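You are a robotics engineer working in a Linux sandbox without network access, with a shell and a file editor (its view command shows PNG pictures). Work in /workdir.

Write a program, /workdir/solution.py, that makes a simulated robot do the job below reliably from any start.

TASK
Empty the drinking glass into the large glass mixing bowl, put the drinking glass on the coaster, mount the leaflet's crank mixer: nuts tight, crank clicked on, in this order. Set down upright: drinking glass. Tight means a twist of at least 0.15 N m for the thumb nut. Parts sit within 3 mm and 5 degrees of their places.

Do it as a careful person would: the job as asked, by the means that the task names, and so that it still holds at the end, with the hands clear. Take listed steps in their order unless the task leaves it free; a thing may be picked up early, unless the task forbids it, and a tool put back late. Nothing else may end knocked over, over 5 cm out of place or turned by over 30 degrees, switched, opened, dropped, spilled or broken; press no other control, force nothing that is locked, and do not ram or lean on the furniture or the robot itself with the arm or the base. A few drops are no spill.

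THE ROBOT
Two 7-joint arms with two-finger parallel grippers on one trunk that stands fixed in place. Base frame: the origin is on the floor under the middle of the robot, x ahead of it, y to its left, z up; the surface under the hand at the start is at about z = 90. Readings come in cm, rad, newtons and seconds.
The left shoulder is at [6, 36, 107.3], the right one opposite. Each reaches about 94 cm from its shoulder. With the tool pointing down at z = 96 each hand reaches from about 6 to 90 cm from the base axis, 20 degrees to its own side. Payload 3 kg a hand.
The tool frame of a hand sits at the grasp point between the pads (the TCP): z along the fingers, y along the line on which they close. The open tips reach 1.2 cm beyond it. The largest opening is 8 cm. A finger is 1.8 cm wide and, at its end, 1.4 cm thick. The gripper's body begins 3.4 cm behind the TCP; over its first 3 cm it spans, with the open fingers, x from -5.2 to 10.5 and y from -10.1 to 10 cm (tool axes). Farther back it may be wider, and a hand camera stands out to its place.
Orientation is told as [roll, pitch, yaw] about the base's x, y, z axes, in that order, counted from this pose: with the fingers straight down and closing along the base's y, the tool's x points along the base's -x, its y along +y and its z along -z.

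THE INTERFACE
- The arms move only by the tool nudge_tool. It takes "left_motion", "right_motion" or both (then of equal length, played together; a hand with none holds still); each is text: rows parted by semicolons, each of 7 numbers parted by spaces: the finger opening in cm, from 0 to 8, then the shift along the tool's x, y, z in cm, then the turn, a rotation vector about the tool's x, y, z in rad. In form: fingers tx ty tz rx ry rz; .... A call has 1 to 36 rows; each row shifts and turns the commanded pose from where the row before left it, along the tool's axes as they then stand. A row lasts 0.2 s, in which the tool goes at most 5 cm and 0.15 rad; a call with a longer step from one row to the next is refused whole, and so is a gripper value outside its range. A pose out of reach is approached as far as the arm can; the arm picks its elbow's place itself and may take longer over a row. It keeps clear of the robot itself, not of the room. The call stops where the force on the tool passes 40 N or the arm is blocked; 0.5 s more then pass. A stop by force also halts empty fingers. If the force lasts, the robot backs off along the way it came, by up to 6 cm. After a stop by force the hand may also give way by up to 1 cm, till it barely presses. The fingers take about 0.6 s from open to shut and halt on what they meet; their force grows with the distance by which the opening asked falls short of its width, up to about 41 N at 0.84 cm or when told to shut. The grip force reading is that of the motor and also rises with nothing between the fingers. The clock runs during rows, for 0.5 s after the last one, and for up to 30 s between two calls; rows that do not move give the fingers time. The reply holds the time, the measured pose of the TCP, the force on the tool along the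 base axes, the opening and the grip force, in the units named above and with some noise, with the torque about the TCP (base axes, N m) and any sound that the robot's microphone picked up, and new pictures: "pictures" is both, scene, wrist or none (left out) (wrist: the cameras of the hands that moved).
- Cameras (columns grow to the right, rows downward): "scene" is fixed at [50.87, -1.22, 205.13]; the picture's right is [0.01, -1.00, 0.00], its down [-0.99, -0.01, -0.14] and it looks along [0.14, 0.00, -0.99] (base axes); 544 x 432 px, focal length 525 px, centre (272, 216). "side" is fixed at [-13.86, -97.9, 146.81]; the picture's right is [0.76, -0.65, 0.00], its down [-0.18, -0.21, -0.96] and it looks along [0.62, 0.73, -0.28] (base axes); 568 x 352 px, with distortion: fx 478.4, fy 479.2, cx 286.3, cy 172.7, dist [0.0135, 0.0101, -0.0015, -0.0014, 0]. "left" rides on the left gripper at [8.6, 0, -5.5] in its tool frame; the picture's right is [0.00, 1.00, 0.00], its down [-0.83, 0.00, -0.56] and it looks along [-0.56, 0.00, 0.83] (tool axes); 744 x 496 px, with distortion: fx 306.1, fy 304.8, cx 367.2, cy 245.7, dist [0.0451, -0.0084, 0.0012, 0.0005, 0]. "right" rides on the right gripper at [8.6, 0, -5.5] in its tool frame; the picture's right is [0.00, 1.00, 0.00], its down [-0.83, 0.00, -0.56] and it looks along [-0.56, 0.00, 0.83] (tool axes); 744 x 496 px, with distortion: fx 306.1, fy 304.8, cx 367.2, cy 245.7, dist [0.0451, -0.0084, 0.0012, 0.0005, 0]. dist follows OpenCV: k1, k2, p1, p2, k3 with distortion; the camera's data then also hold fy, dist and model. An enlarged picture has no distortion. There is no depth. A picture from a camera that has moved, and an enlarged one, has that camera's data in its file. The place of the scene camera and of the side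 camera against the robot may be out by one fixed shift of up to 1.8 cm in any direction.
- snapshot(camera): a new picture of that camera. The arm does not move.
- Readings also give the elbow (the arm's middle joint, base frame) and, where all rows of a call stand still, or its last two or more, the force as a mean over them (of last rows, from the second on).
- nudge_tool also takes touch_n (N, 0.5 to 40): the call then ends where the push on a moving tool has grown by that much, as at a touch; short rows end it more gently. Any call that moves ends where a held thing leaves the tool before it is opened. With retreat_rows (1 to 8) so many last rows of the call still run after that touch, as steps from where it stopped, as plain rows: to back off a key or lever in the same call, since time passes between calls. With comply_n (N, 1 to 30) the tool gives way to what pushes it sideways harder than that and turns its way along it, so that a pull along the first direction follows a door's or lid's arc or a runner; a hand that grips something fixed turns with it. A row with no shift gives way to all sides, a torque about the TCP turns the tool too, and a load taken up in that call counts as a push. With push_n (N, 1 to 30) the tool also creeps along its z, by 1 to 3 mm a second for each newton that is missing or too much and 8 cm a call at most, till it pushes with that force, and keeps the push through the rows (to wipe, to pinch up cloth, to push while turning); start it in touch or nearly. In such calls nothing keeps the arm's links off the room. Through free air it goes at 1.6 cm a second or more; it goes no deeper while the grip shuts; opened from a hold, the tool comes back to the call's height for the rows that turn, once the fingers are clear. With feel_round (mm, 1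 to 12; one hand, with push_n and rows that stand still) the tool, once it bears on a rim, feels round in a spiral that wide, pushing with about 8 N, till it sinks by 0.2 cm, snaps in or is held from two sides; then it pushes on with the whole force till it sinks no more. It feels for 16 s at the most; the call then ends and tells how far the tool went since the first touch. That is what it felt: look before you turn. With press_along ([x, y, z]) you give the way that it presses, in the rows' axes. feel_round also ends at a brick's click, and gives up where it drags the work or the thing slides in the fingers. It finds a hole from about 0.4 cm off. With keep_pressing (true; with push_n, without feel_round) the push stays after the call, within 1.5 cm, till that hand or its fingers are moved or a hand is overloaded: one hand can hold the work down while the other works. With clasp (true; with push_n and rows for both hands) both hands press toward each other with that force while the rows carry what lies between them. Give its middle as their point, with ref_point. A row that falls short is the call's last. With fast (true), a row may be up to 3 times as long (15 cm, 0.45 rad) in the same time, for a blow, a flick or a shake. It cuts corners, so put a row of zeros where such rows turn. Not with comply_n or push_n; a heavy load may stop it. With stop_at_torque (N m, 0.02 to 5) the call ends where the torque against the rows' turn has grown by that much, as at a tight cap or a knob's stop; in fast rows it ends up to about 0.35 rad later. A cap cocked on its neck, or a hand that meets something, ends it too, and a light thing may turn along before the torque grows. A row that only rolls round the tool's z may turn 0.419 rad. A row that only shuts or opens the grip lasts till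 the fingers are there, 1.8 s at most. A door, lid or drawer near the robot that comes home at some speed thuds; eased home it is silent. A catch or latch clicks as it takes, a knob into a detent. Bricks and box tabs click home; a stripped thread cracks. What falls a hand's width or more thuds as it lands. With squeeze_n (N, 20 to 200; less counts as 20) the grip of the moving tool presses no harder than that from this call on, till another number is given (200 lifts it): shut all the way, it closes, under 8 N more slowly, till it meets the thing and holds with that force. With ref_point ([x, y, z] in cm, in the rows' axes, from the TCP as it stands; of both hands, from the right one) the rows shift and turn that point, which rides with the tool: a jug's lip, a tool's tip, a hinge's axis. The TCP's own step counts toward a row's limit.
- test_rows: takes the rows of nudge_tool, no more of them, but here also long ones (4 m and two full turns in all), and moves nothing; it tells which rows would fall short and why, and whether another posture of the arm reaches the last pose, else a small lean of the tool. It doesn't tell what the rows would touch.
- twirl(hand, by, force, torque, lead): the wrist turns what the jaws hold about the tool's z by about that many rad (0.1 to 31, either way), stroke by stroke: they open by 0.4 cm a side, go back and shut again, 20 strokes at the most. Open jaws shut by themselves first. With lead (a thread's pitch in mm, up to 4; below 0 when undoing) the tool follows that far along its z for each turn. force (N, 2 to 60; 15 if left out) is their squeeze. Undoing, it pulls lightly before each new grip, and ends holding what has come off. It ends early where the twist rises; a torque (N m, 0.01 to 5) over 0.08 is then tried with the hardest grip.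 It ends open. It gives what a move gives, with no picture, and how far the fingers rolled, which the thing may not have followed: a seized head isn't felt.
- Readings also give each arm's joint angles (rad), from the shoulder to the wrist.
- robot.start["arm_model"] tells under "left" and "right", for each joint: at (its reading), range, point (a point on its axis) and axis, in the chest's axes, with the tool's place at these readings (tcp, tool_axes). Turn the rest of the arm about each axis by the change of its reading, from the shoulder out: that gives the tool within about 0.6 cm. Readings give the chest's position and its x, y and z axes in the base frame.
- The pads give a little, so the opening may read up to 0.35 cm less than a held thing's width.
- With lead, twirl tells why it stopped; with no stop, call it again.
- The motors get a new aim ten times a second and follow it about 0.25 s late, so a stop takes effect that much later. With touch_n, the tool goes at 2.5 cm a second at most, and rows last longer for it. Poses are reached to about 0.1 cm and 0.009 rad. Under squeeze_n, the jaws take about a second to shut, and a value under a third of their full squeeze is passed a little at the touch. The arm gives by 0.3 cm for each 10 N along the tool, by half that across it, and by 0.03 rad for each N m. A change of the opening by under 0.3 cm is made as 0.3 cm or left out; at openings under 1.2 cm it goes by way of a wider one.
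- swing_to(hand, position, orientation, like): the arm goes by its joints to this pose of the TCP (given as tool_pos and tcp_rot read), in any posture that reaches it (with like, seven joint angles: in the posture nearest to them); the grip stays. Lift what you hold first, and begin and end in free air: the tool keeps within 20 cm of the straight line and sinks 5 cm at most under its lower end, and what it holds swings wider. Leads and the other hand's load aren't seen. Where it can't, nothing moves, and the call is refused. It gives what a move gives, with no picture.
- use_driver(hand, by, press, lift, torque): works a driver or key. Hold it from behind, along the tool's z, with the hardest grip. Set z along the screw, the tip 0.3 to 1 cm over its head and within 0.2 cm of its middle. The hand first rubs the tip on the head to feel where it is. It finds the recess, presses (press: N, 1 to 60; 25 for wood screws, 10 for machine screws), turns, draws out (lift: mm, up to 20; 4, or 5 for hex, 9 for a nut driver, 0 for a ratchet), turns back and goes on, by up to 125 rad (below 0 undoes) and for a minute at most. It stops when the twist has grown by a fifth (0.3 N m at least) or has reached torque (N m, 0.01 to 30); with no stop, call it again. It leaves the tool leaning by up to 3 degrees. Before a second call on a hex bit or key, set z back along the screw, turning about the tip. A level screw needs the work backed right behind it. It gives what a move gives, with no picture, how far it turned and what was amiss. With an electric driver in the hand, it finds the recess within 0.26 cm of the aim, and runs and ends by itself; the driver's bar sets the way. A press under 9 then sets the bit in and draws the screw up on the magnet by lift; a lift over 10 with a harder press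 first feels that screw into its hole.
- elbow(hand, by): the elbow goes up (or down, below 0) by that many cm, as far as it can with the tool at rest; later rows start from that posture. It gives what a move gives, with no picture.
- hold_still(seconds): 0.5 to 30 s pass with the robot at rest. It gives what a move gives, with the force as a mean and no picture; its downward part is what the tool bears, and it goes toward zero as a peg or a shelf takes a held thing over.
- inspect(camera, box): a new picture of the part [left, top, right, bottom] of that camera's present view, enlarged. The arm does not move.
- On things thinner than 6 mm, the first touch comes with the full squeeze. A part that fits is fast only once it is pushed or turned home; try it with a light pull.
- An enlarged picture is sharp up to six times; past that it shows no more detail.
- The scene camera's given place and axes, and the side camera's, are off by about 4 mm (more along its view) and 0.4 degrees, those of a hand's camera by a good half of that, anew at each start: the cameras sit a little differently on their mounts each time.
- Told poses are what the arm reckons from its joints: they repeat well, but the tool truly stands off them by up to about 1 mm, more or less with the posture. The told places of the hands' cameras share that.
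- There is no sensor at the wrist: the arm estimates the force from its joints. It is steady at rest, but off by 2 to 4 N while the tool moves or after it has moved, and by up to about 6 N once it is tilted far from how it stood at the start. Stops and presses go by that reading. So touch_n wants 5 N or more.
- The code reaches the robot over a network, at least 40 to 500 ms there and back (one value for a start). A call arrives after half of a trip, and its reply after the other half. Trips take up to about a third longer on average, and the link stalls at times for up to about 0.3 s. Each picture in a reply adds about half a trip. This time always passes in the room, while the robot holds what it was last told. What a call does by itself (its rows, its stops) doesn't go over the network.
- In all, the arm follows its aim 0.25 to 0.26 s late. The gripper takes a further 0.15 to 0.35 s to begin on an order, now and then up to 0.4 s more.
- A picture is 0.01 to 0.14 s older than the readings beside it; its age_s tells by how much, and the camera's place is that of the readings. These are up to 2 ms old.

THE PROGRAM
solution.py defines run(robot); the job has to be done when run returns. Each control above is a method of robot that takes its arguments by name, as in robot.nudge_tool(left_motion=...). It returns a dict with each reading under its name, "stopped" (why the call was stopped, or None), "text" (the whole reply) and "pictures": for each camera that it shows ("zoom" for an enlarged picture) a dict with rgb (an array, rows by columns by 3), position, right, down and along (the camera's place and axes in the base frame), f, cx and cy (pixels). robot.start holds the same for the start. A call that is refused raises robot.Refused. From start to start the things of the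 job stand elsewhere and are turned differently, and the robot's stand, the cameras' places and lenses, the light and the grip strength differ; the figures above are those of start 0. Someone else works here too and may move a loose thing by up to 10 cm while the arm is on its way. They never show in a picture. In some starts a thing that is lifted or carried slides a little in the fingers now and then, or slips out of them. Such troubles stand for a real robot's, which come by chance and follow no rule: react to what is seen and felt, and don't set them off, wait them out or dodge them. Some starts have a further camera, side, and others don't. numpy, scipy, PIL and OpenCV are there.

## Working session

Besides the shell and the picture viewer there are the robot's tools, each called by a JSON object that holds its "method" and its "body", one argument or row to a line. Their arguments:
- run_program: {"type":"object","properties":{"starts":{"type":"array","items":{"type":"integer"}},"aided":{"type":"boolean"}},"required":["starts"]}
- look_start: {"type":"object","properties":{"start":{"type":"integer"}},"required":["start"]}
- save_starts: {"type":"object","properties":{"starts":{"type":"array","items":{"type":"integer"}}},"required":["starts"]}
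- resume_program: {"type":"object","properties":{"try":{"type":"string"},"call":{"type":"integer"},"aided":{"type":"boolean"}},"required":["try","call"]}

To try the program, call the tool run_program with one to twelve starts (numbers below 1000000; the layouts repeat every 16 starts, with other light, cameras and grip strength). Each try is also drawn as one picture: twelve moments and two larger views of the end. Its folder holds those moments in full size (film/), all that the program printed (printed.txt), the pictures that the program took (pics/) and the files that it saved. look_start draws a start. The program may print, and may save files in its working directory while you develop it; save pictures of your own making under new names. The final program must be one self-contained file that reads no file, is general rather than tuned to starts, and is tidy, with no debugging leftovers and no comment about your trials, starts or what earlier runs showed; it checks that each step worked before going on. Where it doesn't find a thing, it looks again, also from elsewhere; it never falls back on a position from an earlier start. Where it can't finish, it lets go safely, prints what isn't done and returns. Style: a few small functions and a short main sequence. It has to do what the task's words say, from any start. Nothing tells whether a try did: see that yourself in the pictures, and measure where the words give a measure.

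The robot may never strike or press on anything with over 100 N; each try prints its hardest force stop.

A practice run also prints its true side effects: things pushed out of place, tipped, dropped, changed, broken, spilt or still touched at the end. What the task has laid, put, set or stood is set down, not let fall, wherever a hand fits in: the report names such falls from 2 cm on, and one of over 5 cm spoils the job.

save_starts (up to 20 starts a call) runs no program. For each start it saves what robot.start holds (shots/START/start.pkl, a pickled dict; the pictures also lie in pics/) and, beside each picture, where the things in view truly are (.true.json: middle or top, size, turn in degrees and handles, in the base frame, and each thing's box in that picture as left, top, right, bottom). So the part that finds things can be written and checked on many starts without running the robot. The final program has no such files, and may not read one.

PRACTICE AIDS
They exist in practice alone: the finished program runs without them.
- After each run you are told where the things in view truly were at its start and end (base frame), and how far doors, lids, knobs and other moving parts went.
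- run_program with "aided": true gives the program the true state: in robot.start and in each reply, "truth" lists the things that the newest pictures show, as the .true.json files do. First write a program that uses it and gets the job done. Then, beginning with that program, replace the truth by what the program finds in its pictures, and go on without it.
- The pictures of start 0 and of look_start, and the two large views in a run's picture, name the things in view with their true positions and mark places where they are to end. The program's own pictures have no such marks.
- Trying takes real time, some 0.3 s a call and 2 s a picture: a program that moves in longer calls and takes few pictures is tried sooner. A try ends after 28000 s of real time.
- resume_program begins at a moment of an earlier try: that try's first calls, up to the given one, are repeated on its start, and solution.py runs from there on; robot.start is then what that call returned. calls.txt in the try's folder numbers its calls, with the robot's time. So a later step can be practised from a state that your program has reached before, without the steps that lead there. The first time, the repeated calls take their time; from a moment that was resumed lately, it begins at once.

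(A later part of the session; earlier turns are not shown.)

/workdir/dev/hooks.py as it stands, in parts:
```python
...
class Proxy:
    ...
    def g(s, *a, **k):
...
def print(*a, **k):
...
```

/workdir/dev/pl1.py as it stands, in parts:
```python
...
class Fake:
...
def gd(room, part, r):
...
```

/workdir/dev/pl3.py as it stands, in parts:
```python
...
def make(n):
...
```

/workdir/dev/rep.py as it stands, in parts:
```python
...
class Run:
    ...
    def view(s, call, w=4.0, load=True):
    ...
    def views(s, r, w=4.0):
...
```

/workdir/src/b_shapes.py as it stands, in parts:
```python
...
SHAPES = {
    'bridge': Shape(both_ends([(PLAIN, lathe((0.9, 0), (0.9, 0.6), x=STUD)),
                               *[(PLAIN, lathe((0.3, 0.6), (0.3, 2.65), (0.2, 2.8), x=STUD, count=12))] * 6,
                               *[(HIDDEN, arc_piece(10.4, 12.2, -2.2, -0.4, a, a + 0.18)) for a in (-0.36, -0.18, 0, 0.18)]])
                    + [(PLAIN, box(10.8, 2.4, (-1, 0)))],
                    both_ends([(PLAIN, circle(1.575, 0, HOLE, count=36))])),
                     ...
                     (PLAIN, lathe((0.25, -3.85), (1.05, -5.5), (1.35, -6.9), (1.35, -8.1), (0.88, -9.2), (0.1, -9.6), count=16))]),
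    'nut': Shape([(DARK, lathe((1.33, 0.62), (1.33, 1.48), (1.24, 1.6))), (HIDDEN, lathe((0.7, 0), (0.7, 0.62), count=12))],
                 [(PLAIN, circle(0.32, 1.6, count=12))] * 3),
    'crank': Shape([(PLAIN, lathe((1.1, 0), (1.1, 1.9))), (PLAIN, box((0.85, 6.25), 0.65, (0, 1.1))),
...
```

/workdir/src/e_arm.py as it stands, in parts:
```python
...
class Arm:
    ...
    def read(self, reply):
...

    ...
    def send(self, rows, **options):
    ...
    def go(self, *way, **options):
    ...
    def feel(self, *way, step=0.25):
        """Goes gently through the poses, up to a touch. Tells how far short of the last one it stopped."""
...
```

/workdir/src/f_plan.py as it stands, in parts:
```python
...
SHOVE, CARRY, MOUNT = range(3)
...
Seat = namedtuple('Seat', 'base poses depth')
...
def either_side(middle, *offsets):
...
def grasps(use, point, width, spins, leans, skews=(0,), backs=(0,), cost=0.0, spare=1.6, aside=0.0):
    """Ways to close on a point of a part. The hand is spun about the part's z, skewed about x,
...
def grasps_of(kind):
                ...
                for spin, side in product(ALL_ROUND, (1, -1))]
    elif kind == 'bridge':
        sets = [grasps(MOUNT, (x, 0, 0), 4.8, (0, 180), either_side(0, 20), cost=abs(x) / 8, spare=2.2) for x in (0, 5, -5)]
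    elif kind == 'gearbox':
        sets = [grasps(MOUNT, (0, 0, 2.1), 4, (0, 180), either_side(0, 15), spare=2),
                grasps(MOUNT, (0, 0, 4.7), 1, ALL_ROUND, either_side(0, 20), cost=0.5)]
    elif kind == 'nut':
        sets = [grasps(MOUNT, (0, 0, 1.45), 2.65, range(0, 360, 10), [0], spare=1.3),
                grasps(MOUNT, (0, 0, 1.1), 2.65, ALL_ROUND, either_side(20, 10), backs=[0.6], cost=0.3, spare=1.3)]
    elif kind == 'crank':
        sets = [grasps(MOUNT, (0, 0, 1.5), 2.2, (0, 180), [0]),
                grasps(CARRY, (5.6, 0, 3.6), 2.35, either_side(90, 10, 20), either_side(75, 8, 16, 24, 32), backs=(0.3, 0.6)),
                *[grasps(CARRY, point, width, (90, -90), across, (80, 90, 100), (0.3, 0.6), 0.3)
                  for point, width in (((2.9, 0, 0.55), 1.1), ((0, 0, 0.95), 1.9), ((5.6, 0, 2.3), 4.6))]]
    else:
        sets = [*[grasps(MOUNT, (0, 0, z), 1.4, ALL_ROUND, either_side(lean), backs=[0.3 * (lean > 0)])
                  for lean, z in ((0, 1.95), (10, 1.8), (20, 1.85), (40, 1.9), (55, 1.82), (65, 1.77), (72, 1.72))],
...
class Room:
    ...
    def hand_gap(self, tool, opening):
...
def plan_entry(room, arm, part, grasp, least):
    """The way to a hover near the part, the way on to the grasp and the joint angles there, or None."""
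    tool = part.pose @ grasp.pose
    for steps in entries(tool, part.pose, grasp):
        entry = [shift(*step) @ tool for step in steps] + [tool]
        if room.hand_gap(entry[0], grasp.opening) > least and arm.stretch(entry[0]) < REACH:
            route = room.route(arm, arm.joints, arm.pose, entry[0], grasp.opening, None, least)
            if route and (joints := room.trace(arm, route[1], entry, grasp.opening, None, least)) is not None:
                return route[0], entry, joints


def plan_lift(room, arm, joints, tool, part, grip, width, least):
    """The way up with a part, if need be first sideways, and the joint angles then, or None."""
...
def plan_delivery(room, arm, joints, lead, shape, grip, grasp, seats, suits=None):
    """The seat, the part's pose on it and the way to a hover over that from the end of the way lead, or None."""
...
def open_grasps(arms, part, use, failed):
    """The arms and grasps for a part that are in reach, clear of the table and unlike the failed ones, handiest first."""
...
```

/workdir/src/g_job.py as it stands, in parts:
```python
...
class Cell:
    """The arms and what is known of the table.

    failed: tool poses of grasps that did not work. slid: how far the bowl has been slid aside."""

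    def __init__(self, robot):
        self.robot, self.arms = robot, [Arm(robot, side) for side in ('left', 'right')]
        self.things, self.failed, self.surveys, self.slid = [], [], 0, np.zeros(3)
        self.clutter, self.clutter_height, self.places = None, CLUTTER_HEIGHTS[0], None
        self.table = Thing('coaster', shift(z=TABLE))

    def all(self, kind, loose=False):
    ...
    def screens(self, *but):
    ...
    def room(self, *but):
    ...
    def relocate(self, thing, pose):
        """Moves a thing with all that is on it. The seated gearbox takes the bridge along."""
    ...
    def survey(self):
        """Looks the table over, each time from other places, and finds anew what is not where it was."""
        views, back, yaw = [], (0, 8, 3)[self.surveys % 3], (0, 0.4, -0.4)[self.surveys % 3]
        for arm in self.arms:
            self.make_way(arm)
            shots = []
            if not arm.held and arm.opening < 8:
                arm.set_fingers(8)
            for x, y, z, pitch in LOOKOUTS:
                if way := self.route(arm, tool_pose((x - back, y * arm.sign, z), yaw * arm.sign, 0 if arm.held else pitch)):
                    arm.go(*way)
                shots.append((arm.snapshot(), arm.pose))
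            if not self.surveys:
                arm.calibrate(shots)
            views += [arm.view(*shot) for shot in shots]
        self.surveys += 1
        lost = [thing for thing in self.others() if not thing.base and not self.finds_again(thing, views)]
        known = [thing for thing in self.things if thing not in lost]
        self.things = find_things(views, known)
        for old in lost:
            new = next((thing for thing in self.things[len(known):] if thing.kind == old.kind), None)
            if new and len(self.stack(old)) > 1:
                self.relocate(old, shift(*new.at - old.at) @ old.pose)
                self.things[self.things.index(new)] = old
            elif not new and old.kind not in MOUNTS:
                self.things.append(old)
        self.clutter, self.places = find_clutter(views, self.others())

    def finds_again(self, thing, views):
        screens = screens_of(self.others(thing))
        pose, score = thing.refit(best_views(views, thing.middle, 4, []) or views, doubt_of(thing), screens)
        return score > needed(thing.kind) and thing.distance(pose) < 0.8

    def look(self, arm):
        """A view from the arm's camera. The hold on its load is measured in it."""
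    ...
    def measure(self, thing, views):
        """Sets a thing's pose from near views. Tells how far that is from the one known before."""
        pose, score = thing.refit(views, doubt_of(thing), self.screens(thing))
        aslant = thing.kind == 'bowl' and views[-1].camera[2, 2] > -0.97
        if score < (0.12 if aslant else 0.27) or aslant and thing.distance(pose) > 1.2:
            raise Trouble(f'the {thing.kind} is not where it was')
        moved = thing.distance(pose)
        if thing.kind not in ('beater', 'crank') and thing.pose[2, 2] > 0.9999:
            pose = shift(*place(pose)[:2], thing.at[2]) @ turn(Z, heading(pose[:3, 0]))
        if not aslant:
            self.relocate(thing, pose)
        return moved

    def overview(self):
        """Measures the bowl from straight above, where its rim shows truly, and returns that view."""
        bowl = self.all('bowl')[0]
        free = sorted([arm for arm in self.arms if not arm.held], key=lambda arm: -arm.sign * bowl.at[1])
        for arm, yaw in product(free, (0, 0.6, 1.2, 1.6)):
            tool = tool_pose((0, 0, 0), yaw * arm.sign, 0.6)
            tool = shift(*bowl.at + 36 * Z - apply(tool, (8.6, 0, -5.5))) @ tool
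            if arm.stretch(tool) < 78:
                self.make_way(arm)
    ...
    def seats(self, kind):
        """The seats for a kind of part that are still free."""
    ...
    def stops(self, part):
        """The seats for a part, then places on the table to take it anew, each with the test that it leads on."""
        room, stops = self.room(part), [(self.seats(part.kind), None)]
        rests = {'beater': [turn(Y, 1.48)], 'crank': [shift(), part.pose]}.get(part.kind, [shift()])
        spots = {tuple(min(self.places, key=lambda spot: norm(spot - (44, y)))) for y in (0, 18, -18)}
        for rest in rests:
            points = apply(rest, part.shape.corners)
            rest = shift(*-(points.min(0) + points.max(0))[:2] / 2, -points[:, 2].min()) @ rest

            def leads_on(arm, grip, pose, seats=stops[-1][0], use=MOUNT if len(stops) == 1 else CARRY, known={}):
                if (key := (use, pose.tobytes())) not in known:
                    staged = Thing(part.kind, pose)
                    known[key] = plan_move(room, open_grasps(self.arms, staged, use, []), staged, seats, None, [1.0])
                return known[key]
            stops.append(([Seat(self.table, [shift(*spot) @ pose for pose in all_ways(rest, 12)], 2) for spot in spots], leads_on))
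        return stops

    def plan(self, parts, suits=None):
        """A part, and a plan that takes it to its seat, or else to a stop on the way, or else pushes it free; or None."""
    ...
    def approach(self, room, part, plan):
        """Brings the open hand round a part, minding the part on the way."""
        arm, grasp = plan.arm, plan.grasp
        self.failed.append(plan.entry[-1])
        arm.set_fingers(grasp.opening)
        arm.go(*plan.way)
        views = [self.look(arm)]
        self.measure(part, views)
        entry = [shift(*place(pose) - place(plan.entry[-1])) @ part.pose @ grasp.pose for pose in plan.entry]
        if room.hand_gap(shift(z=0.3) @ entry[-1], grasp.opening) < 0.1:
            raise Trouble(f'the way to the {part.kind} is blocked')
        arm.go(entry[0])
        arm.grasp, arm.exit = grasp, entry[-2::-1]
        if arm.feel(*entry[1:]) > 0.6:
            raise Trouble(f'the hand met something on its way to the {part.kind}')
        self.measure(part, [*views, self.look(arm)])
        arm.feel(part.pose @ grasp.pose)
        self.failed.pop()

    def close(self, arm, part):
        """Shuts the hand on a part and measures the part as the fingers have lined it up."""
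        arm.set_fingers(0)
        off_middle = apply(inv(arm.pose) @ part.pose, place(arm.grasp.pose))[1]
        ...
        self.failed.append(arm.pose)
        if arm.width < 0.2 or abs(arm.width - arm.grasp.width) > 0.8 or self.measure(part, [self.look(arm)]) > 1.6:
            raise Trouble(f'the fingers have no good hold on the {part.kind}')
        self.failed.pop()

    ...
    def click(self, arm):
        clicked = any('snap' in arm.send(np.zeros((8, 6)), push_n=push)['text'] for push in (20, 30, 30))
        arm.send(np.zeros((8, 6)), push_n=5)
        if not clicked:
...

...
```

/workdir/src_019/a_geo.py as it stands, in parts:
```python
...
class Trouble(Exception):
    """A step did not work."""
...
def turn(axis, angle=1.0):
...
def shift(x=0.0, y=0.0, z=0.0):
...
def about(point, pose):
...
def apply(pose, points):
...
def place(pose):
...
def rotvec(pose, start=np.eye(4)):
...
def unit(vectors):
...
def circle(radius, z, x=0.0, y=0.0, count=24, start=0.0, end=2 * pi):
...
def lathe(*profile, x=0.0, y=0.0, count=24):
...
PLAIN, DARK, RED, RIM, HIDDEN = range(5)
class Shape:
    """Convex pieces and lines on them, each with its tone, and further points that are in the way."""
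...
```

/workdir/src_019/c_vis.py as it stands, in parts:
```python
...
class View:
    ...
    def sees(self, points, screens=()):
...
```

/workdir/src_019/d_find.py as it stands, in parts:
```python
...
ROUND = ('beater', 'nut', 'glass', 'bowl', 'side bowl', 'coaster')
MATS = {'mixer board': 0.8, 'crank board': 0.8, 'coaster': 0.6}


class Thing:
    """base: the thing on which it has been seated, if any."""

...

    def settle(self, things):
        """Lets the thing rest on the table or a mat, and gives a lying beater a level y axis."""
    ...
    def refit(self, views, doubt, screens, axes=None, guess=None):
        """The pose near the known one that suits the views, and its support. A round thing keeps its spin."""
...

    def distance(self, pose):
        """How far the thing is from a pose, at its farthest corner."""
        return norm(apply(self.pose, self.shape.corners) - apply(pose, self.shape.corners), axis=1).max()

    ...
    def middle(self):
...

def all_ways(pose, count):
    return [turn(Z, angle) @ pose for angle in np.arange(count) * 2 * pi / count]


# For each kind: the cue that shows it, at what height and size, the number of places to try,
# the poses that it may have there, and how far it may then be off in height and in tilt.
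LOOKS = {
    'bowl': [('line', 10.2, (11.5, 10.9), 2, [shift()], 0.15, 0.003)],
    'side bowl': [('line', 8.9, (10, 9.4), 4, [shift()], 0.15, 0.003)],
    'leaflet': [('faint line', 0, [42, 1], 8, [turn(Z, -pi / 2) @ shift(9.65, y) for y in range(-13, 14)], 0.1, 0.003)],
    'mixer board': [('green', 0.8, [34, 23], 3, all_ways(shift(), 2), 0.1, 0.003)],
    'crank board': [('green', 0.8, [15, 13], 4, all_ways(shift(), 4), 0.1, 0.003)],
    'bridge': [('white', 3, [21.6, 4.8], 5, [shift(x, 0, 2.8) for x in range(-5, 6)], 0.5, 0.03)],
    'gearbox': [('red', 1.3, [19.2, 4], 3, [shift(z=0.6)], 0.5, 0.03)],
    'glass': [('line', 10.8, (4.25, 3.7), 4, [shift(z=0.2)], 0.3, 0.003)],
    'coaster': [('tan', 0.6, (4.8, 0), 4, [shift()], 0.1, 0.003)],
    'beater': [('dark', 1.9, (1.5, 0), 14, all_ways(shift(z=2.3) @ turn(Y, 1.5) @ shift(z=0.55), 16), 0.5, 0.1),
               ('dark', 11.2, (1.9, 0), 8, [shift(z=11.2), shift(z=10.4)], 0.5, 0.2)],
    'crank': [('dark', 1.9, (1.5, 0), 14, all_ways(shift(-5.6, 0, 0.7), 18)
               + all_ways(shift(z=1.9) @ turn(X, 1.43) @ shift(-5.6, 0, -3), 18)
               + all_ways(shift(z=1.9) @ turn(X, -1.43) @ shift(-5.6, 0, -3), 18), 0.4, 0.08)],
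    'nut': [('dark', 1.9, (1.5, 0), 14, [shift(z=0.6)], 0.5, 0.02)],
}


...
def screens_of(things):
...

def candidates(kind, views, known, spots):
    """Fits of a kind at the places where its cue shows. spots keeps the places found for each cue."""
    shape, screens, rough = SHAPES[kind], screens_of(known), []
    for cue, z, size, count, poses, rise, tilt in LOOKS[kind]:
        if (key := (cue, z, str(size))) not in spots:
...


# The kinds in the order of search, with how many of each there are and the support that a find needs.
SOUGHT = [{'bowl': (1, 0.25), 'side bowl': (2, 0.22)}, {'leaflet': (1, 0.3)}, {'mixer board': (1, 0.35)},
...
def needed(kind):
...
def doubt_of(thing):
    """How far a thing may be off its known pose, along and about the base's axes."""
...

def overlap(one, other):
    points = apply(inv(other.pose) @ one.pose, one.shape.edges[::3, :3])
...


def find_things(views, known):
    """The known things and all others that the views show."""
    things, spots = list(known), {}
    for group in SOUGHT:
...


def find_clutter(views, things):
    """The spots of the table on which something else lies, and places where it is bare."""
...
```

View /workdir/pics/m.png

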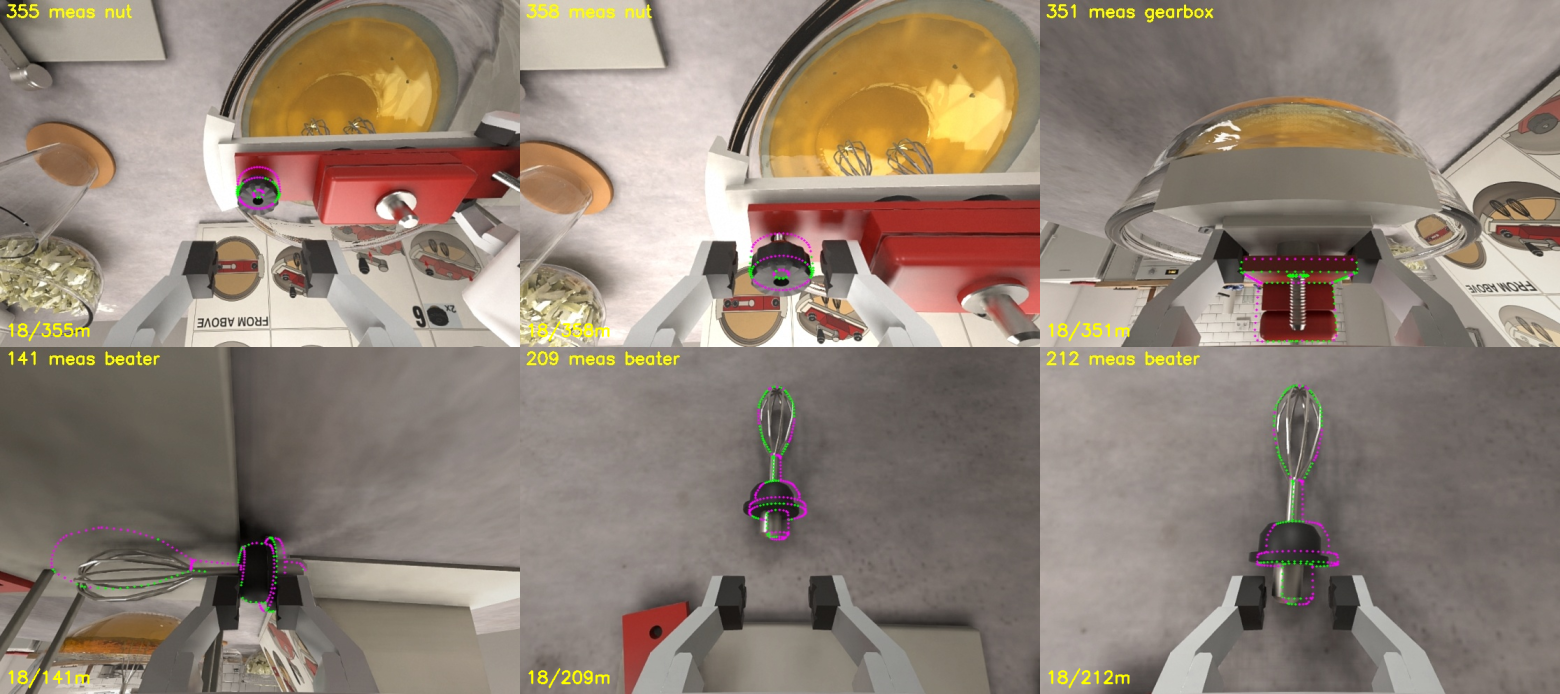

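```bash
cd /workdir && python - <<'EOF'
def sub(f, a, b):
    s = open(f).read(); assert s.count(a) == 1, (f, s.count(a), a); open(f, 'w').write(s.replace(a, b))
B, D, E, F, G, H = ['src/' + n + '.py' for n in ('b_shapes', 'd_find', 'e_arm', 'f_plan', 'g_job', 'h_main')]
sub(B, '''    'nut': Shape([(DARK, lathe((1.33, 0.62), (1.33, 1.48), (1.24, 1.6))), (HIDDEN, lathe((0.7, 0), (0.7, 0.62), count=12))],
                 [(PLAIN, circle(0.32, 1.6, count=12))] * 3),''', '''    'nut': Shape([(DARK, lathe((1.33, 0.62), (1.33, 1.48), (1.24, 1.6))), (HIDDEN, lathe((0.7, 0), (0.7, 0.62), count=12))],
                 [(PLAIN, circle(0.32, 1.6, count=12))] * 3),''')
sub(D, '''    def distance(self, pose):
        """How far the thing''', '''    def search(self, views, screens):
        """The best of the fits from the known pose and, if that has little support, from poses round it."""
        pose, score = self.refit(views, doubt_of(self), screens)
        if score < 0.6:
            nudges = [shift(*apply(spin, 0.5 * X)) for spin in all_ways(shift(), 6)]
            nudges += [about(self.at, turn(Z, angle)) for angle in (0.2, -0.2) if self.kind in ('beater', 'crank')]
            finds = [self.refit(views, doubt_of(self), screens, guess=nudge @ self.pose) for nudge in nudges]
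            return max((pose, score), *finds, key=lambda find: find[1] + 0.03 * (find[0] is pose))
        return pose, score

    def distance(self, pose):
        """How far the thing''')
sub(G, '''        pose, score = thing.refit(views, doubt_of(thing), self.screens(thing))
        aslant = thing.kind == 'bowl' and views[-1].camera[2, 2] > -0.97
        if score < (0.12 if aslant else 0.27) or aslant and thing.distance(pose) > 1.2:
            raise Trouble(f'the {thing.kind} is not where it was')
        moved = thing.distance(pose)
''', '''        screens = self.screens(thing)
        if thing.kind == 'bowl' and views[-1].camera[2, 2] > -0.97:
            return self.mind_bowl(thing, views)
        if max(view.sees(apply(thing.pose, thing.shape.cloud), screens).mean() for view in views) < 0.05:
            return 0
        pose, score = thing.search(views, screens)
        if score < 0.27:
            thing.score, self.glimpses = 0, views[-1:]
            raise Trouble(f'the {thing.kind} is not where it was')
        moved = thing.distance(pose)
''')
sub(G, '''        if not aslant:
            self.relocate(thing, pose)
        return moved
''', '''        self.relocate(thing, pose)
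        return moved

    def mind_bowl(self, bowl, views):
        """Seen aslant, the rim is too faint to be measured. It can raise a doubt, but only once in a row."""
        pose, score = bowl.refit(views, doubt_of(bowl), self.screens(bowl))
        doubted, self.bowl_doubted = self.bowl_doubted, score < 0.12 or bowl.distance(pose) > 1.2
        if self.bowl_doubted and not doubted:
            raise Trouble('the bowl may not be where it was')
        return 0
''')
sub(G, '''        self.things, self.failed, self.surveys, self.slid = [], [], 0, np.zeros(3)
''', '''        self.things, self.failed, self.glimpses = [], [], []
        self.surveys, self.slid, self.bowl_doubted = 0, np.zeros(3), False
''')
sub(G, '''    failed: tool poses of grasps that did not work. slid: how far the bowl has been slid aside."""''',
       '''    failed: tool poses of grasps that did not work. glimpses: near views in which a thing was missed.
    slid: how far the bowl has been slid aside."""''')
sub(G, '''        views, back, yaw = [], (0, 8, 3)[self.surveys % 3], (0, 0.4, -0.4)[self.surveys % 3]
''', '''        views, self.glimpses = self.glimpses, []
        back, yaw = [(0, 0), (8, 0.4), (3, -0.4)][self.surveys % 3]
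''')
sub(G, "        return score > needed(thing.kind) and thing.distance(pose) < 0.8\n", "        return min(score, thing.score) > needed(thing.kind) and thing.distance(pose) < 0.8\n")
sub(G, '''        self.measure(part, views)
        entry = [shift(*place(pose) - place(plan.entry[-1])) @ part.pose @ grasp.pose for pose in plan.entry]
        if room.hand_gap(shift(z=0.3) @ entry[-1], grasp.opening) < 0.1:
            raise Trouble(f'the way to the {part.kind} is blocked')
        arm.go(entry[0])
        arm.grasp, arm.exit = grasp, entry[-2::-1]
        if arm.feel(*entry[1:]) > 0.6:
            raise Trouble(f'the hand met something on its way to the {part.kind}')
        self.measure(part, [*views, self.look(arm)])
        arm.feel(part.pose @ grasp.pose)
        self.failed.pop()
''', '''        if self.measure(part, views) > 2.5 or room.hand_gap(shift(z=0.3) @ part.pose @ grasp.pose, grasp.opening) < 0.1:
            raise Trouble(f'the {part.kind} cannot be taken as planned')
        steps = [place(pose - plan.entry[-1]) for pose in plan.entry[:-1]]
        entry = [shift(*step) @ part.pose @ grasp.pose for step in (*steps, 0.8 * unit(steps[-1]))]
        arm.go(entry[0])
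        arm.grasp, arm.exit = grasp, entry[-2::-1]
        if (arm.feel(*entry[1:]) > 0.6 or self.measure(part, [*views, self.look(arm)]) > 1.6
                or arm.feel(part.pose @ grasp.pose) > 0.6):
            raise Trouble(f'the hand does not get round the {part.kind}')
        self.failed.pop()
''')
sub(G, '''        clicked = any('snap' in arm.send(np.zeros((8, 6)), push_n=push)['text'] for push in (20, 30, 30))
''', '''        clicked = (any('snap' in arm.send(np.zeros((8, 6)), push_n=push)['text'] for push in (20, 30))
                   or 'snap' in arm.send([(0, 0, 0.04, 0, 0, 0)] * 8)['text'])
''')
EOF
cat > dev/t7.py <<'EOF'
from rep import *
R = Run('021_start18')
for call in (355, 358):
    r = next(r for r in R.rec if r['call'] == call); vs = R.views(r); th = Thing('nut', r['est']); t0 = time.time()
    P, s = th.search(vs, []); print(call, place(P) - place(r['true']), s, time.time() - t0)
EOF
cd dev; OMP_NUM_THREADS=1 python t7.py; cd ..; grep -n "push_n" runs/021_start23/log.txt | cut -c1-150
```

```text
355 [ 0.085 -0.066  0.034] 0.6785586178163935 0.20834851264953613
358 [ 0.087 -0.061  0.027] 0.7327125465890069 0.2875795364379883
258:[531]     nudge_tool right {'push_n': 20} [63.57, -3.77, 106.97] F [-0.1, 4.4, 18.6] op 2.13 []
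259:[532]     nudge_tool right {'push_n': 30} [63.57, -3.76, 106.75] F [-2.7, 2.1, 28.9] op 2.13 ['heard: snap']
260:[533]     nudge_tool right {'push_n': 5} [63.56, -3.77, 106.75] F [4.7, 5.3, 4.3] op 2.13 []
```

```bash
cd /workdir && python - <<'EOF'
def sub(f, a, b):
    s = open(f).read(); assert s.count(a) == 1, (f, s.count(a), a); open(f, 'w').write(s.replace(a, b))
B, D, E, F, G, H = ['src/' + n + '.py' for n in ('b_shapes', 'd_find', 'e_arm', 'f_plan', 'g_job', 'h_main')]
s = open(D).read()
a = s.index('    def search(self'); b = s.index('    def distance(self, pose)')
s = s[:a] + '''    def search(self, views, screens):
        """The best of the fits from the known pose and, if that has little support, from poses round it."""
        finds = [self.refit(views, doubt_of(self.kind, self.pose), screens)]
        if finds[0][1] < 0.62:
            guesses = [shift(*apply(spin, 0.5 * X)) @ self.pose for spin in all_ways(shift(), 6)]
            if self.kind in TUMBLING:
                guesses += [about(self.at, turn(Z, angle)) @ self.pose for angle in (0.2, -0.2)]
            if self.kind == 'nut' and not self.base:
                foot = shift(*self.middle[:2], apply(self.pose, self.shape.corners)[:, 2].min())
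                guesses += [foot @ rest for rest in (shift(), *FALLEN_NUT)]
            finds += [self.refit(views, doubt_of(self.kind, guess), screens, guess=guess) for guess in guesses]
        return max(finds, key=lambda find: find[1] + 0.03 * (find is finds[0]))

''' + s[b:]
s = s.replace('''MATS = {''', '''TUMBLING = ('beater', 'crank')
MATS = {''')
s = s.replace('''class Thing:
''', '''def all_ways(pose, count):
    return [turn(Z, angle) @ pose for angle in np.arange(count) * 2 * pi / count]


def resting(kind, pose):
    """The pose, moved so that such a thing stands with its middle on the origin."""
    points = apply(pose, SHAPES[kind].corners)
    return shift(*-(points.min(0) + points.max(0))[:2] / 2, -points[:, 2].min()) @ pose


def stands_level(kind, pose):
    return kind not in TUMBLING and pose[2, 2] > 0.994


def doubt_of(kind, pose):
    """How far a thing may be off a known pose, along and about the base's axes."""
    return [0.6, 0.6, 0.08, 0.004, 0.004, 0.1] if stands_level(kind, pose) else [0.6, 0.6, 0.2, 0.09, 0.09, 0.1]


FALLEN_NUT = [pose for tilt, count in ((0.78, 8), (pi / 2, 8), (pi, 1)) for pose in all_ways(resting('nut', turn(Y, tilt)), count)]


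class Thing:
''')
s = s.replace('''def all_ways(pose, count):
    return [turn(Z, angle) @ pose for angle in np.arange(count) * 2 * pi / count]


# For each kind: the cue''', '''# For each kind: the cue''')
s = s.replace('''    'nut': [('dark', 1.9, (1.5, 0), 14, [shift(z=0.6)], 0.5, 0.02)],
''', '''    'nut': [('dark', 1.9, (1.5, 0), 14, [shift(z=0.6)], 0.5, 0.02)],
    'fallen nut': [('dark', 1.9, (1.5, 0), 14, [shift(z=0.6) @ pose for pose in FALLEN_NUT], 0.5, 0.1)],
''')
s = s.replace('''def candidates(kind, views, known, spots):
    """Fits of a kind at the places where its cue shows. spots keeps the places found for each cue."""
    shape, screens, rough = SHAPES[kind], screens_of(known), []
    for cue, z, size, count, poses, rise, tilt in LOOKS[kind]:''', '''def candidates(kind, looks, views, known, spots):
    """Fits of a kind at the places where its cue shows. spots keeps the places found for each cue."""
    shape, screens, rough = SHAPES[kind], screens_of(known), []
    for cue, z, size, count, poses, rise, tilt in looks:''')
a = s.index('# The kinds in the order of search'); b = s.index('def overlap(')
s = s[:a] + '''# What is sought, in this order; the kinds of which there are two; the support that a find needs.
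SOUGHT = [['bowl', 'side bowl'], ['leaflet'], ['mixer board'], ['crank board'], ['bridge'], ['gearbox'], ['coaster'],
          ['glass'], ['crank', 'nut', 'beater'], ['fallen nut']]
TWINS = ('side bowl', 'nut', 'beater')
NEEDED = {'bowl': 0.25, 'side bowl': 0.22, 'leaflet': 0.3, 'mixer board': 0.35, 'crank board': 0.4, 'bridge': 0.45,
          'gearbox': 0.38, 'coaster': 0.35, 'glass': 0.3, 'crank': 0.4, 'nut': 0.36, 'beater': 0.25}


''' + s[b:]
a = s.index('    things, spots = list(known), {}'); b = s.index('def find_clutter')
s = s[:a] + '''    def lacking(kind):
        return sum(thing.kind == kind for thing in things) < 1 + (kind in TWINS)
    things, spots = list(known), {}
    for group in SOUGHT:
        finds = [thing for name in group if lacking(kind := name.removeprefix('fallen '))
                 for thing in candidates(kind, LOOKS[name], views, things, spots)]
        for thing in sorted(finds, key=lambda find: -find.score):
            if lacking(thing.kind) and thing.score > NEEDED[thing.kind] and not any(overlap(thing, other) for other in things):
                thing.settle(things)
                things.append(thing)
    return things


''' + s[b:]
open(D, 'w').write(s)
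sub(G, "doubt_of(thing), screens)\n        return min(score, thing.score) > needed(thing.kind)", "doubt_of(thing.kind, thing.pose), screens)\n        return min(score, thing.score) > NEEDED[thing.kind]")
sub(G, "doubt_of(bowl)", "doubt_of('bowl', bowl.pose)")
sub(G, "        if thing.kind not in ('beater', 'crank') and thing.pose[2, 2] > 0.9999:\n", "        if stands_level(thing.kind, thing.pose) and stands_level(thing.kind, pose):\n")
sub(G, '''                self.things[self.things.index(new)] = old
''', '''                self.things[self.things.index(new)], old.score = old, new.score
''')
sub(G, '''        rests = {'beater': [turn(Y, 1.48)], 'crank': [shift(), part.pose]}.get(part.kind, [shift()])
''', '''        rests = {'beater': [turn(Y, 1.48)], 'crank': [shift(), part.pose], 'nut': [shift(), turn(Y, pi / 2)]}
''')
sub(G, '''        for rest in rests:
            points = apply(rest, part.shape.corners)
            rest = shift(*-(points.min(0) + points.max(0))[:2] / 2, -points[:, 2].min()) @ rest

''', '''        for rest in rests.get(part.kind, [shift()]):
''')
sub(G, '''            stops.append(([Seat(self.table, [shift(*spot) @ pose for pose in all_ways(rest, 12)], 2) for spot in spots], leads_on))
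''', '''            poses = all_ways(resting(part.kind, rest), 12)
            stops.append(([Seat(self.table, [shift(*spot) @ pose for pose in poses], 2) for spot in spots], leads_on))
''')
sub(G, '''        if self.measure(part, views) > 2.5 or room.hand_gap(shift(z=0.3) @ part.pose @ grasp.pose, grasp.opening) < 0.1:
            raise Trouble(f'the {part.kind} cannot be taken as planned')
''', '''        self.measure(part, views)
        tool = part.pose @ grasp.pose
        if norm(rotvec(tool, plan.entry[-1])) > 0.35 or room.hand_gap(shift(z=0.3) @ tool, grasp.opening) < 0.1:
            raise Trouble(f'the {part.kind} cannot be taken as planned')
''')
sub(G, "        entry = [shift(*step) @ part.pose @ grasp.pose for step in", "        entry = [shift(*step) @ tool for step in")
sub(G, '''        if (arm.feel(*entry[1:]) > 0.6 or self.measure(part, [*views, self.look(arm)]) > 1.6
                or arm.feel(part.pose @ grasp.pose) > 0.6):
            raise Trouble(f'the hand does not get round the {part.kind}')
''', '''        if arm.feel(*entry[1:]) > 0.6:
            raise Trouble(f'the hand met something on its way to the {part.kind}')
        self.measure(part, [*views, self.look(arm)])
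        if norm(rotvec(part.pose @ grasp.pose, tool)) > 0.25 or arm.feel(part.pose @ grasp.pose) > 0.6:
            raise Trouble(f'the hand does not get round the {part.kind}')
''')
sub(G, '''> 1.6:
            raise Trouble(f'the fingers have no good hold''', '''> 1.6:
            part.score = 0
            raise Trouble(f'the fingers have no good hold''')
sub(F, '''backs=[0.6], cost=0.3, spare=1.3)]''', '''backs=[0.6], cost=0.3, spare=1.3),
                *[grasps(CARRY, (0, 0, z), 2.65, range(0, 360, 30), range(-168, 181, 12), backs=(0.4, 0.7, 0.95), spare=1.3)
                  for z in (0.8, 1.1, 1.35)]]''')
EOF
cd dev; cat > t8.py <<'EOF'
from pl3 import *
for n in map(int, sys.argv[1:]):
    c = make(n)
    for kind in ('glass', 'bridge', 'beater', 'beater', 'gearbox'):
        part = c.all(kind, True)[0]; seat = c.seats(kind)[0]; part.pose, part.base = seat.base.pose @ seat.poses[0], seat.base
    nut = c.all('nut')[0]; P = nut.pose
    for k in (0, 3, 5, 8, 10, 13, 16):
        nut.pose = shift(1.7, 0.5) @ shift(*place(P)) @ FALLEN_NUT[k]; t0 = time.time()
        r = c.plan([nut]); g = r and r[1].grasp
        print(n, k, r and (gd(c.room(nut), *r), g.use, round(np.degrees(np.arccos(-g.pose[2, 2]))), place(g.pose).round(2)), f'{time.time() - t0:.0f}s', flush=True)
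EOF
OMP_NUM_THREADS=1 timeout 550 python t8.py 0 5
```

```text
0 0 ('r w2.65 c0.6 t15 y-0 g1.5', 2, 30, array([-0.3 ,  0.  ,  1.62])) 1s
0 3 ('r w2.65 c0.5 t25 y-45 g1.5', 2, 20, array([-0.21,  0.  ,  1.66])) 0s
0 5 ('r w2.65 c0.5 t25 y45 g1.5', 2, 20, array([-0.21,  0.  ,  1.66])) 0s
0 8 None 74s
0 10 None 74s
0 13 None 70s
0 16 None 6s
5 0 ('r w2.65 c0.6 t15 y-0 g1.2', 2, 30, array([-0.3 ,  0.  ,  1.62])) 0s
5 3 None 0s
5 5 ('r w2.65 c0.5 t25 y45 g1.0', 2, 20, array([-0.21,  0.  ,  1.66])) 0s
5 8 None 121s
5 10 None 114s
```

```bash
cd /workdir/dev; cat > t9.py <<'EOF'
from pl3 import *
c = make(0)
for kind in ('glass', 'bridge', 'beater', 'beater', 'gearbox'):
    part = c.all(kind, True)[0]; seat = c.seats(kind)[0]; part.pose, part.base = seat.base.pose @ seat.poses[0], seat.base
nut = c.all('nut')[0]; P = nut.pose
for k in (8, 16):
    nut.pose = shift(1.7, 0.5) @ shift(*place(P)) @ FALLEN_NUT[k]
    room = c.room(nut); ch = open_grasps(c.arms, nut, CARRY, []); ok = [(a, g) for a, g in ch if room.hand_gap(nut.pose @ g.pose, g.opening) > 0.3]
    print(k, len(ch), len(ok))
    import collections
    print(collections.Counter((a.side, round(np.degrees(np.arccos(-g.pose[2, 2]))), round(np.degrees(np.arcsin(abs((nut.pose @ g.pose)[2, 1]))))) for a, g in ok))
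    print([round(np.degrees(np.arccos(-g.pose[2, 2]))) for a, g in ok][:150])
EOF
OMP_NUM_THREADS=1 timeout 550 python t9.py
```

```text
8 342 176
Counter({('right', 96, 0): 18, ('right', 84, 0): 18, ('right', 108, 0): 18, ('right', 72, 0): 18, ('right', 120, 0): 18, ('left', 108, 0): 18, ('left', 120, 0): 18, ('right', 60, 0): 14, ('right', 132, 0): 9, ('right', 144, 0): 9, ('left', 132, 0): 9, ('left', 144, 0): 9})
[96, 84, 96, 84, 96, 84, 108, 108, 108, 72, 72, 72, 120, 120, 120, 96, 84, 96, 84, 96, 84, 108, 108, 108, 84, 96, 84, 96, 84, 96, 108, 108, 108, 72, 72, 96, 84, 96, 84, 96, 84, 72, 120, 120, 120, 72, 60, 72, 60, 120, 120, 120, 72, 108, 108, 108, 84, 96, 84, 96, 84, 96, 108, 108, 108, 72, 72, 72, 120, 120, 120, 132, 132, 132, 72, 60, 120, 120, 120, 72, 60, 72, 84, 96, 84, 96, 84, 96, 60, 60, 108, 108, 108, 108, 108, 108, 120, 120, 120, 144, 144, 144, 132, 132, 132, 72, 60, 120, 120, 120, 72, 60, 72, 60, 60, 60, 108, 108, 108, 120, 120, 120, 108, 108, 108, 120, 132, 132, 132, 120, 120, 144, 144, 144, 132, 60, 132, 132, 60, 108, 60, 108, 108, 120, 120, 120, 108, 144, 144, 144]
16 1026 68
Counter({('right', 180, 0): 24, ('right', 168, 0): 18, ('right', 156, 0): 16, ('left', 156, 0): 6, ('left', 168, 0): 4})
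[180, 180, 180, 180, 168, 180, 180, 180, 180, 180, 180, 168, 180, 168, 168, 168, 168, 168, 180, 180, 168, 180, 180, 168, 168, 180, 156, 156, 156, 156, 180, 180, 168, 168, 156, 180, 180, 180, 180, 156, 180, 180, 168, 168, 168, 156, 168, 168, 156, 156, 168, 156, 156, 156, 156, 156, 156, 156, 156, 168, 168, 156, 156, 156, 168, 156, 168, 156]
```

```bash
cd /workdir; python - <<'EOF'
def sub(f, a, b):
    s = open(f).read(); assert s.count(a) == 1, (f, s.count(a), a); open(f, 'w').write(s.replace(a, b))
sub('src/f_plan.py', '''range(-168, 181, 12), backs=(0.4, 0.7, 0.95), spare=1.3)''', '''either_side(56, 5, 10) + either_side(156, 4),
                         backs=(0.6, 0.95), spare=1.3)''')
EOF
cd dev; OMP_NUM_THREADS=1 timeout 250 python t8.py 0 & cd /workdir/dev; OMP_NUM_THREADS=1 timeout 250 python t8.py 9; wait
```

```text
0 0 ('r w2.65 c0.6 t15 y-0 g1.5', 2, 30, array([-0.3 ,  0.  ,  1.62])) 0s
0 3 ('r w2.65 c0.5 t25 y-45 g1.5', 2, 20, array([-0.21,  0.  ,  1.66])) 0s
0 5 ('r w2.65 c0.5 t25 y45 g1.5', 2, 20, array([-0.21,  0.  ,  1.66])) 0s
9 0 ('r w2.65 c0.0 t1 y180 g0.8', 1, 46, array([-0.43,  0.  ,  1.77])) 2s
9 3 ('r w2.65 c0.5 t25 y-45 g1.1', 2, 20, array([-0.21,  0.  ,  1.66])) 0s
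9 5 None 0s
9 8 None 0s
9 10 None 0s
9 13 None 0s
9 16 None 11s
0 8 None 47s
0 10 None 54s
0 13 None 71s
0 16 None 12s
```

```bash
cd /workdir/dev; cat > t9.py <<'EOF'
from pl3 import *
import collections
c = make(0)
for kind in ('glass', 'bridge', 'beater', 'beater', 'gearbox'):
    part = c.all(kind, True)[0]; seat = c.seats(kind)[0]; part.pose, part.base = seat.base.pose @ seat.poses[0], seat.base
nut = c.all('nut')[0]; P = nut.pose
for k in (8, 16):
    nut.pose = shift(1.7, 0.5) @ shift(*place(P)) @ FALLEN_NUT[k]
    room = c.room(nut); ch = open_grasps(c.arms, nut, CARRY, []); ok = [(a, g) for a, g in ch if room.hand_gap(nut.pose @ g.pose, g.opening) > 0.3]
    print(k, len(ch), len(ok)); stops = c.stops(nut)
    for arm, g in ok[:14]:
        e = plan_entry(room, arm, nut, g, .3); grip = inv(g.pose)
        l = e and plan_lift(room, arm, e[2], e[1][-1], nut, grip, g.width, .3)
        seats = stops[1 if k == 8 else 2][0]
        gaps = [room.hand_gap(s.base.pose @ p @ g.pose, 3.65) for s in seats for p in s.poses]
        d = l and plan_delivery(room, arm, l[1], e[0] + e[1] + l[0], nut.shape, grip, g, seats, None)
        print(arm.side, round(np.degrees(np.arccos(-g.pose[2, 2]))), place(g.pose).round(2), 'cam up' if g.pose[2, 0] > 0 else 'cam down', bool(e), bool(l), round(max(gaps), 2), bool(d))
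EOF
OMP_NUM_THREADS=1 timeout 550 python t9.py
```

```text
8 48 24
right 66 [-0.55  0.    1.04] cam down True True -1 False
right 66 [-0.55  0.    1.34] cam down True True -1 False
right 66 [-0.55  0.    1.59] cam down True True -1 False
right 61 [-0.52  0.    1.09] cam down True True -1 False
right 61 [-0.52  0.    1.39] cam down True True -1 False
right 61 [-0.52  0.    1.64] cam down True True -1 False
right 66 [-0.87  0.    1.19] cam down True True -1 False
right 66 [-0.55  0.    1.04] cam up True True -1 False
right 66 [-0.87  0.    1.49] cam down True True -1 False
right 66 [-0.55  0.    1.34] cam up True True -1 False
right 66 [-0.87  0.    1.74] cam down True True -1 False
right 66 [-0.55  0.    1.59] cam up True True -1 False
right 61 [-0.52  0.    1.09] cam up True True -1 False
right 61 [-0.83  0.    1.26] cam down True True -1 False
16 612 58
right 160 [ 0.32  0.   -0.09] cam up True True -1 False
right 160 [ 0.28  0.16 -0.09] cam up True True -1 False
right 160 [ 0.28 -0.16 -0.09] cam up True True -1 False
right 156 [ 0.39  0.   -0.07] cam up False False -1 False
right 156 [ 0.33  0.19 -0.07] cam up True True -1 False
right 156 [ 0.33 -0.19 -0.07] cam up True True -1 False
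right 160 [ 0.16 -0.28 -0.09] cam up True True -1 False
right 160 [-0.28 -0.16 -0.09] cam down True True -1 False
right 152 [ 0.45  0.   -0.04] cam up False False -1 False
right 152 [ 0.39  0.22 -0.04] cam up True True -1 False
right 156 [ 0.19 -0.33 -0.07] cam up True True -1 False
right 160 [-0.16  0.28 -0.09] cam down True True -1 False
right 160 [-0.32  0.   -0.09] cam down True True -1 False
right 160 [-0.28  0.16 -0.09] cam down True True -1 False
```

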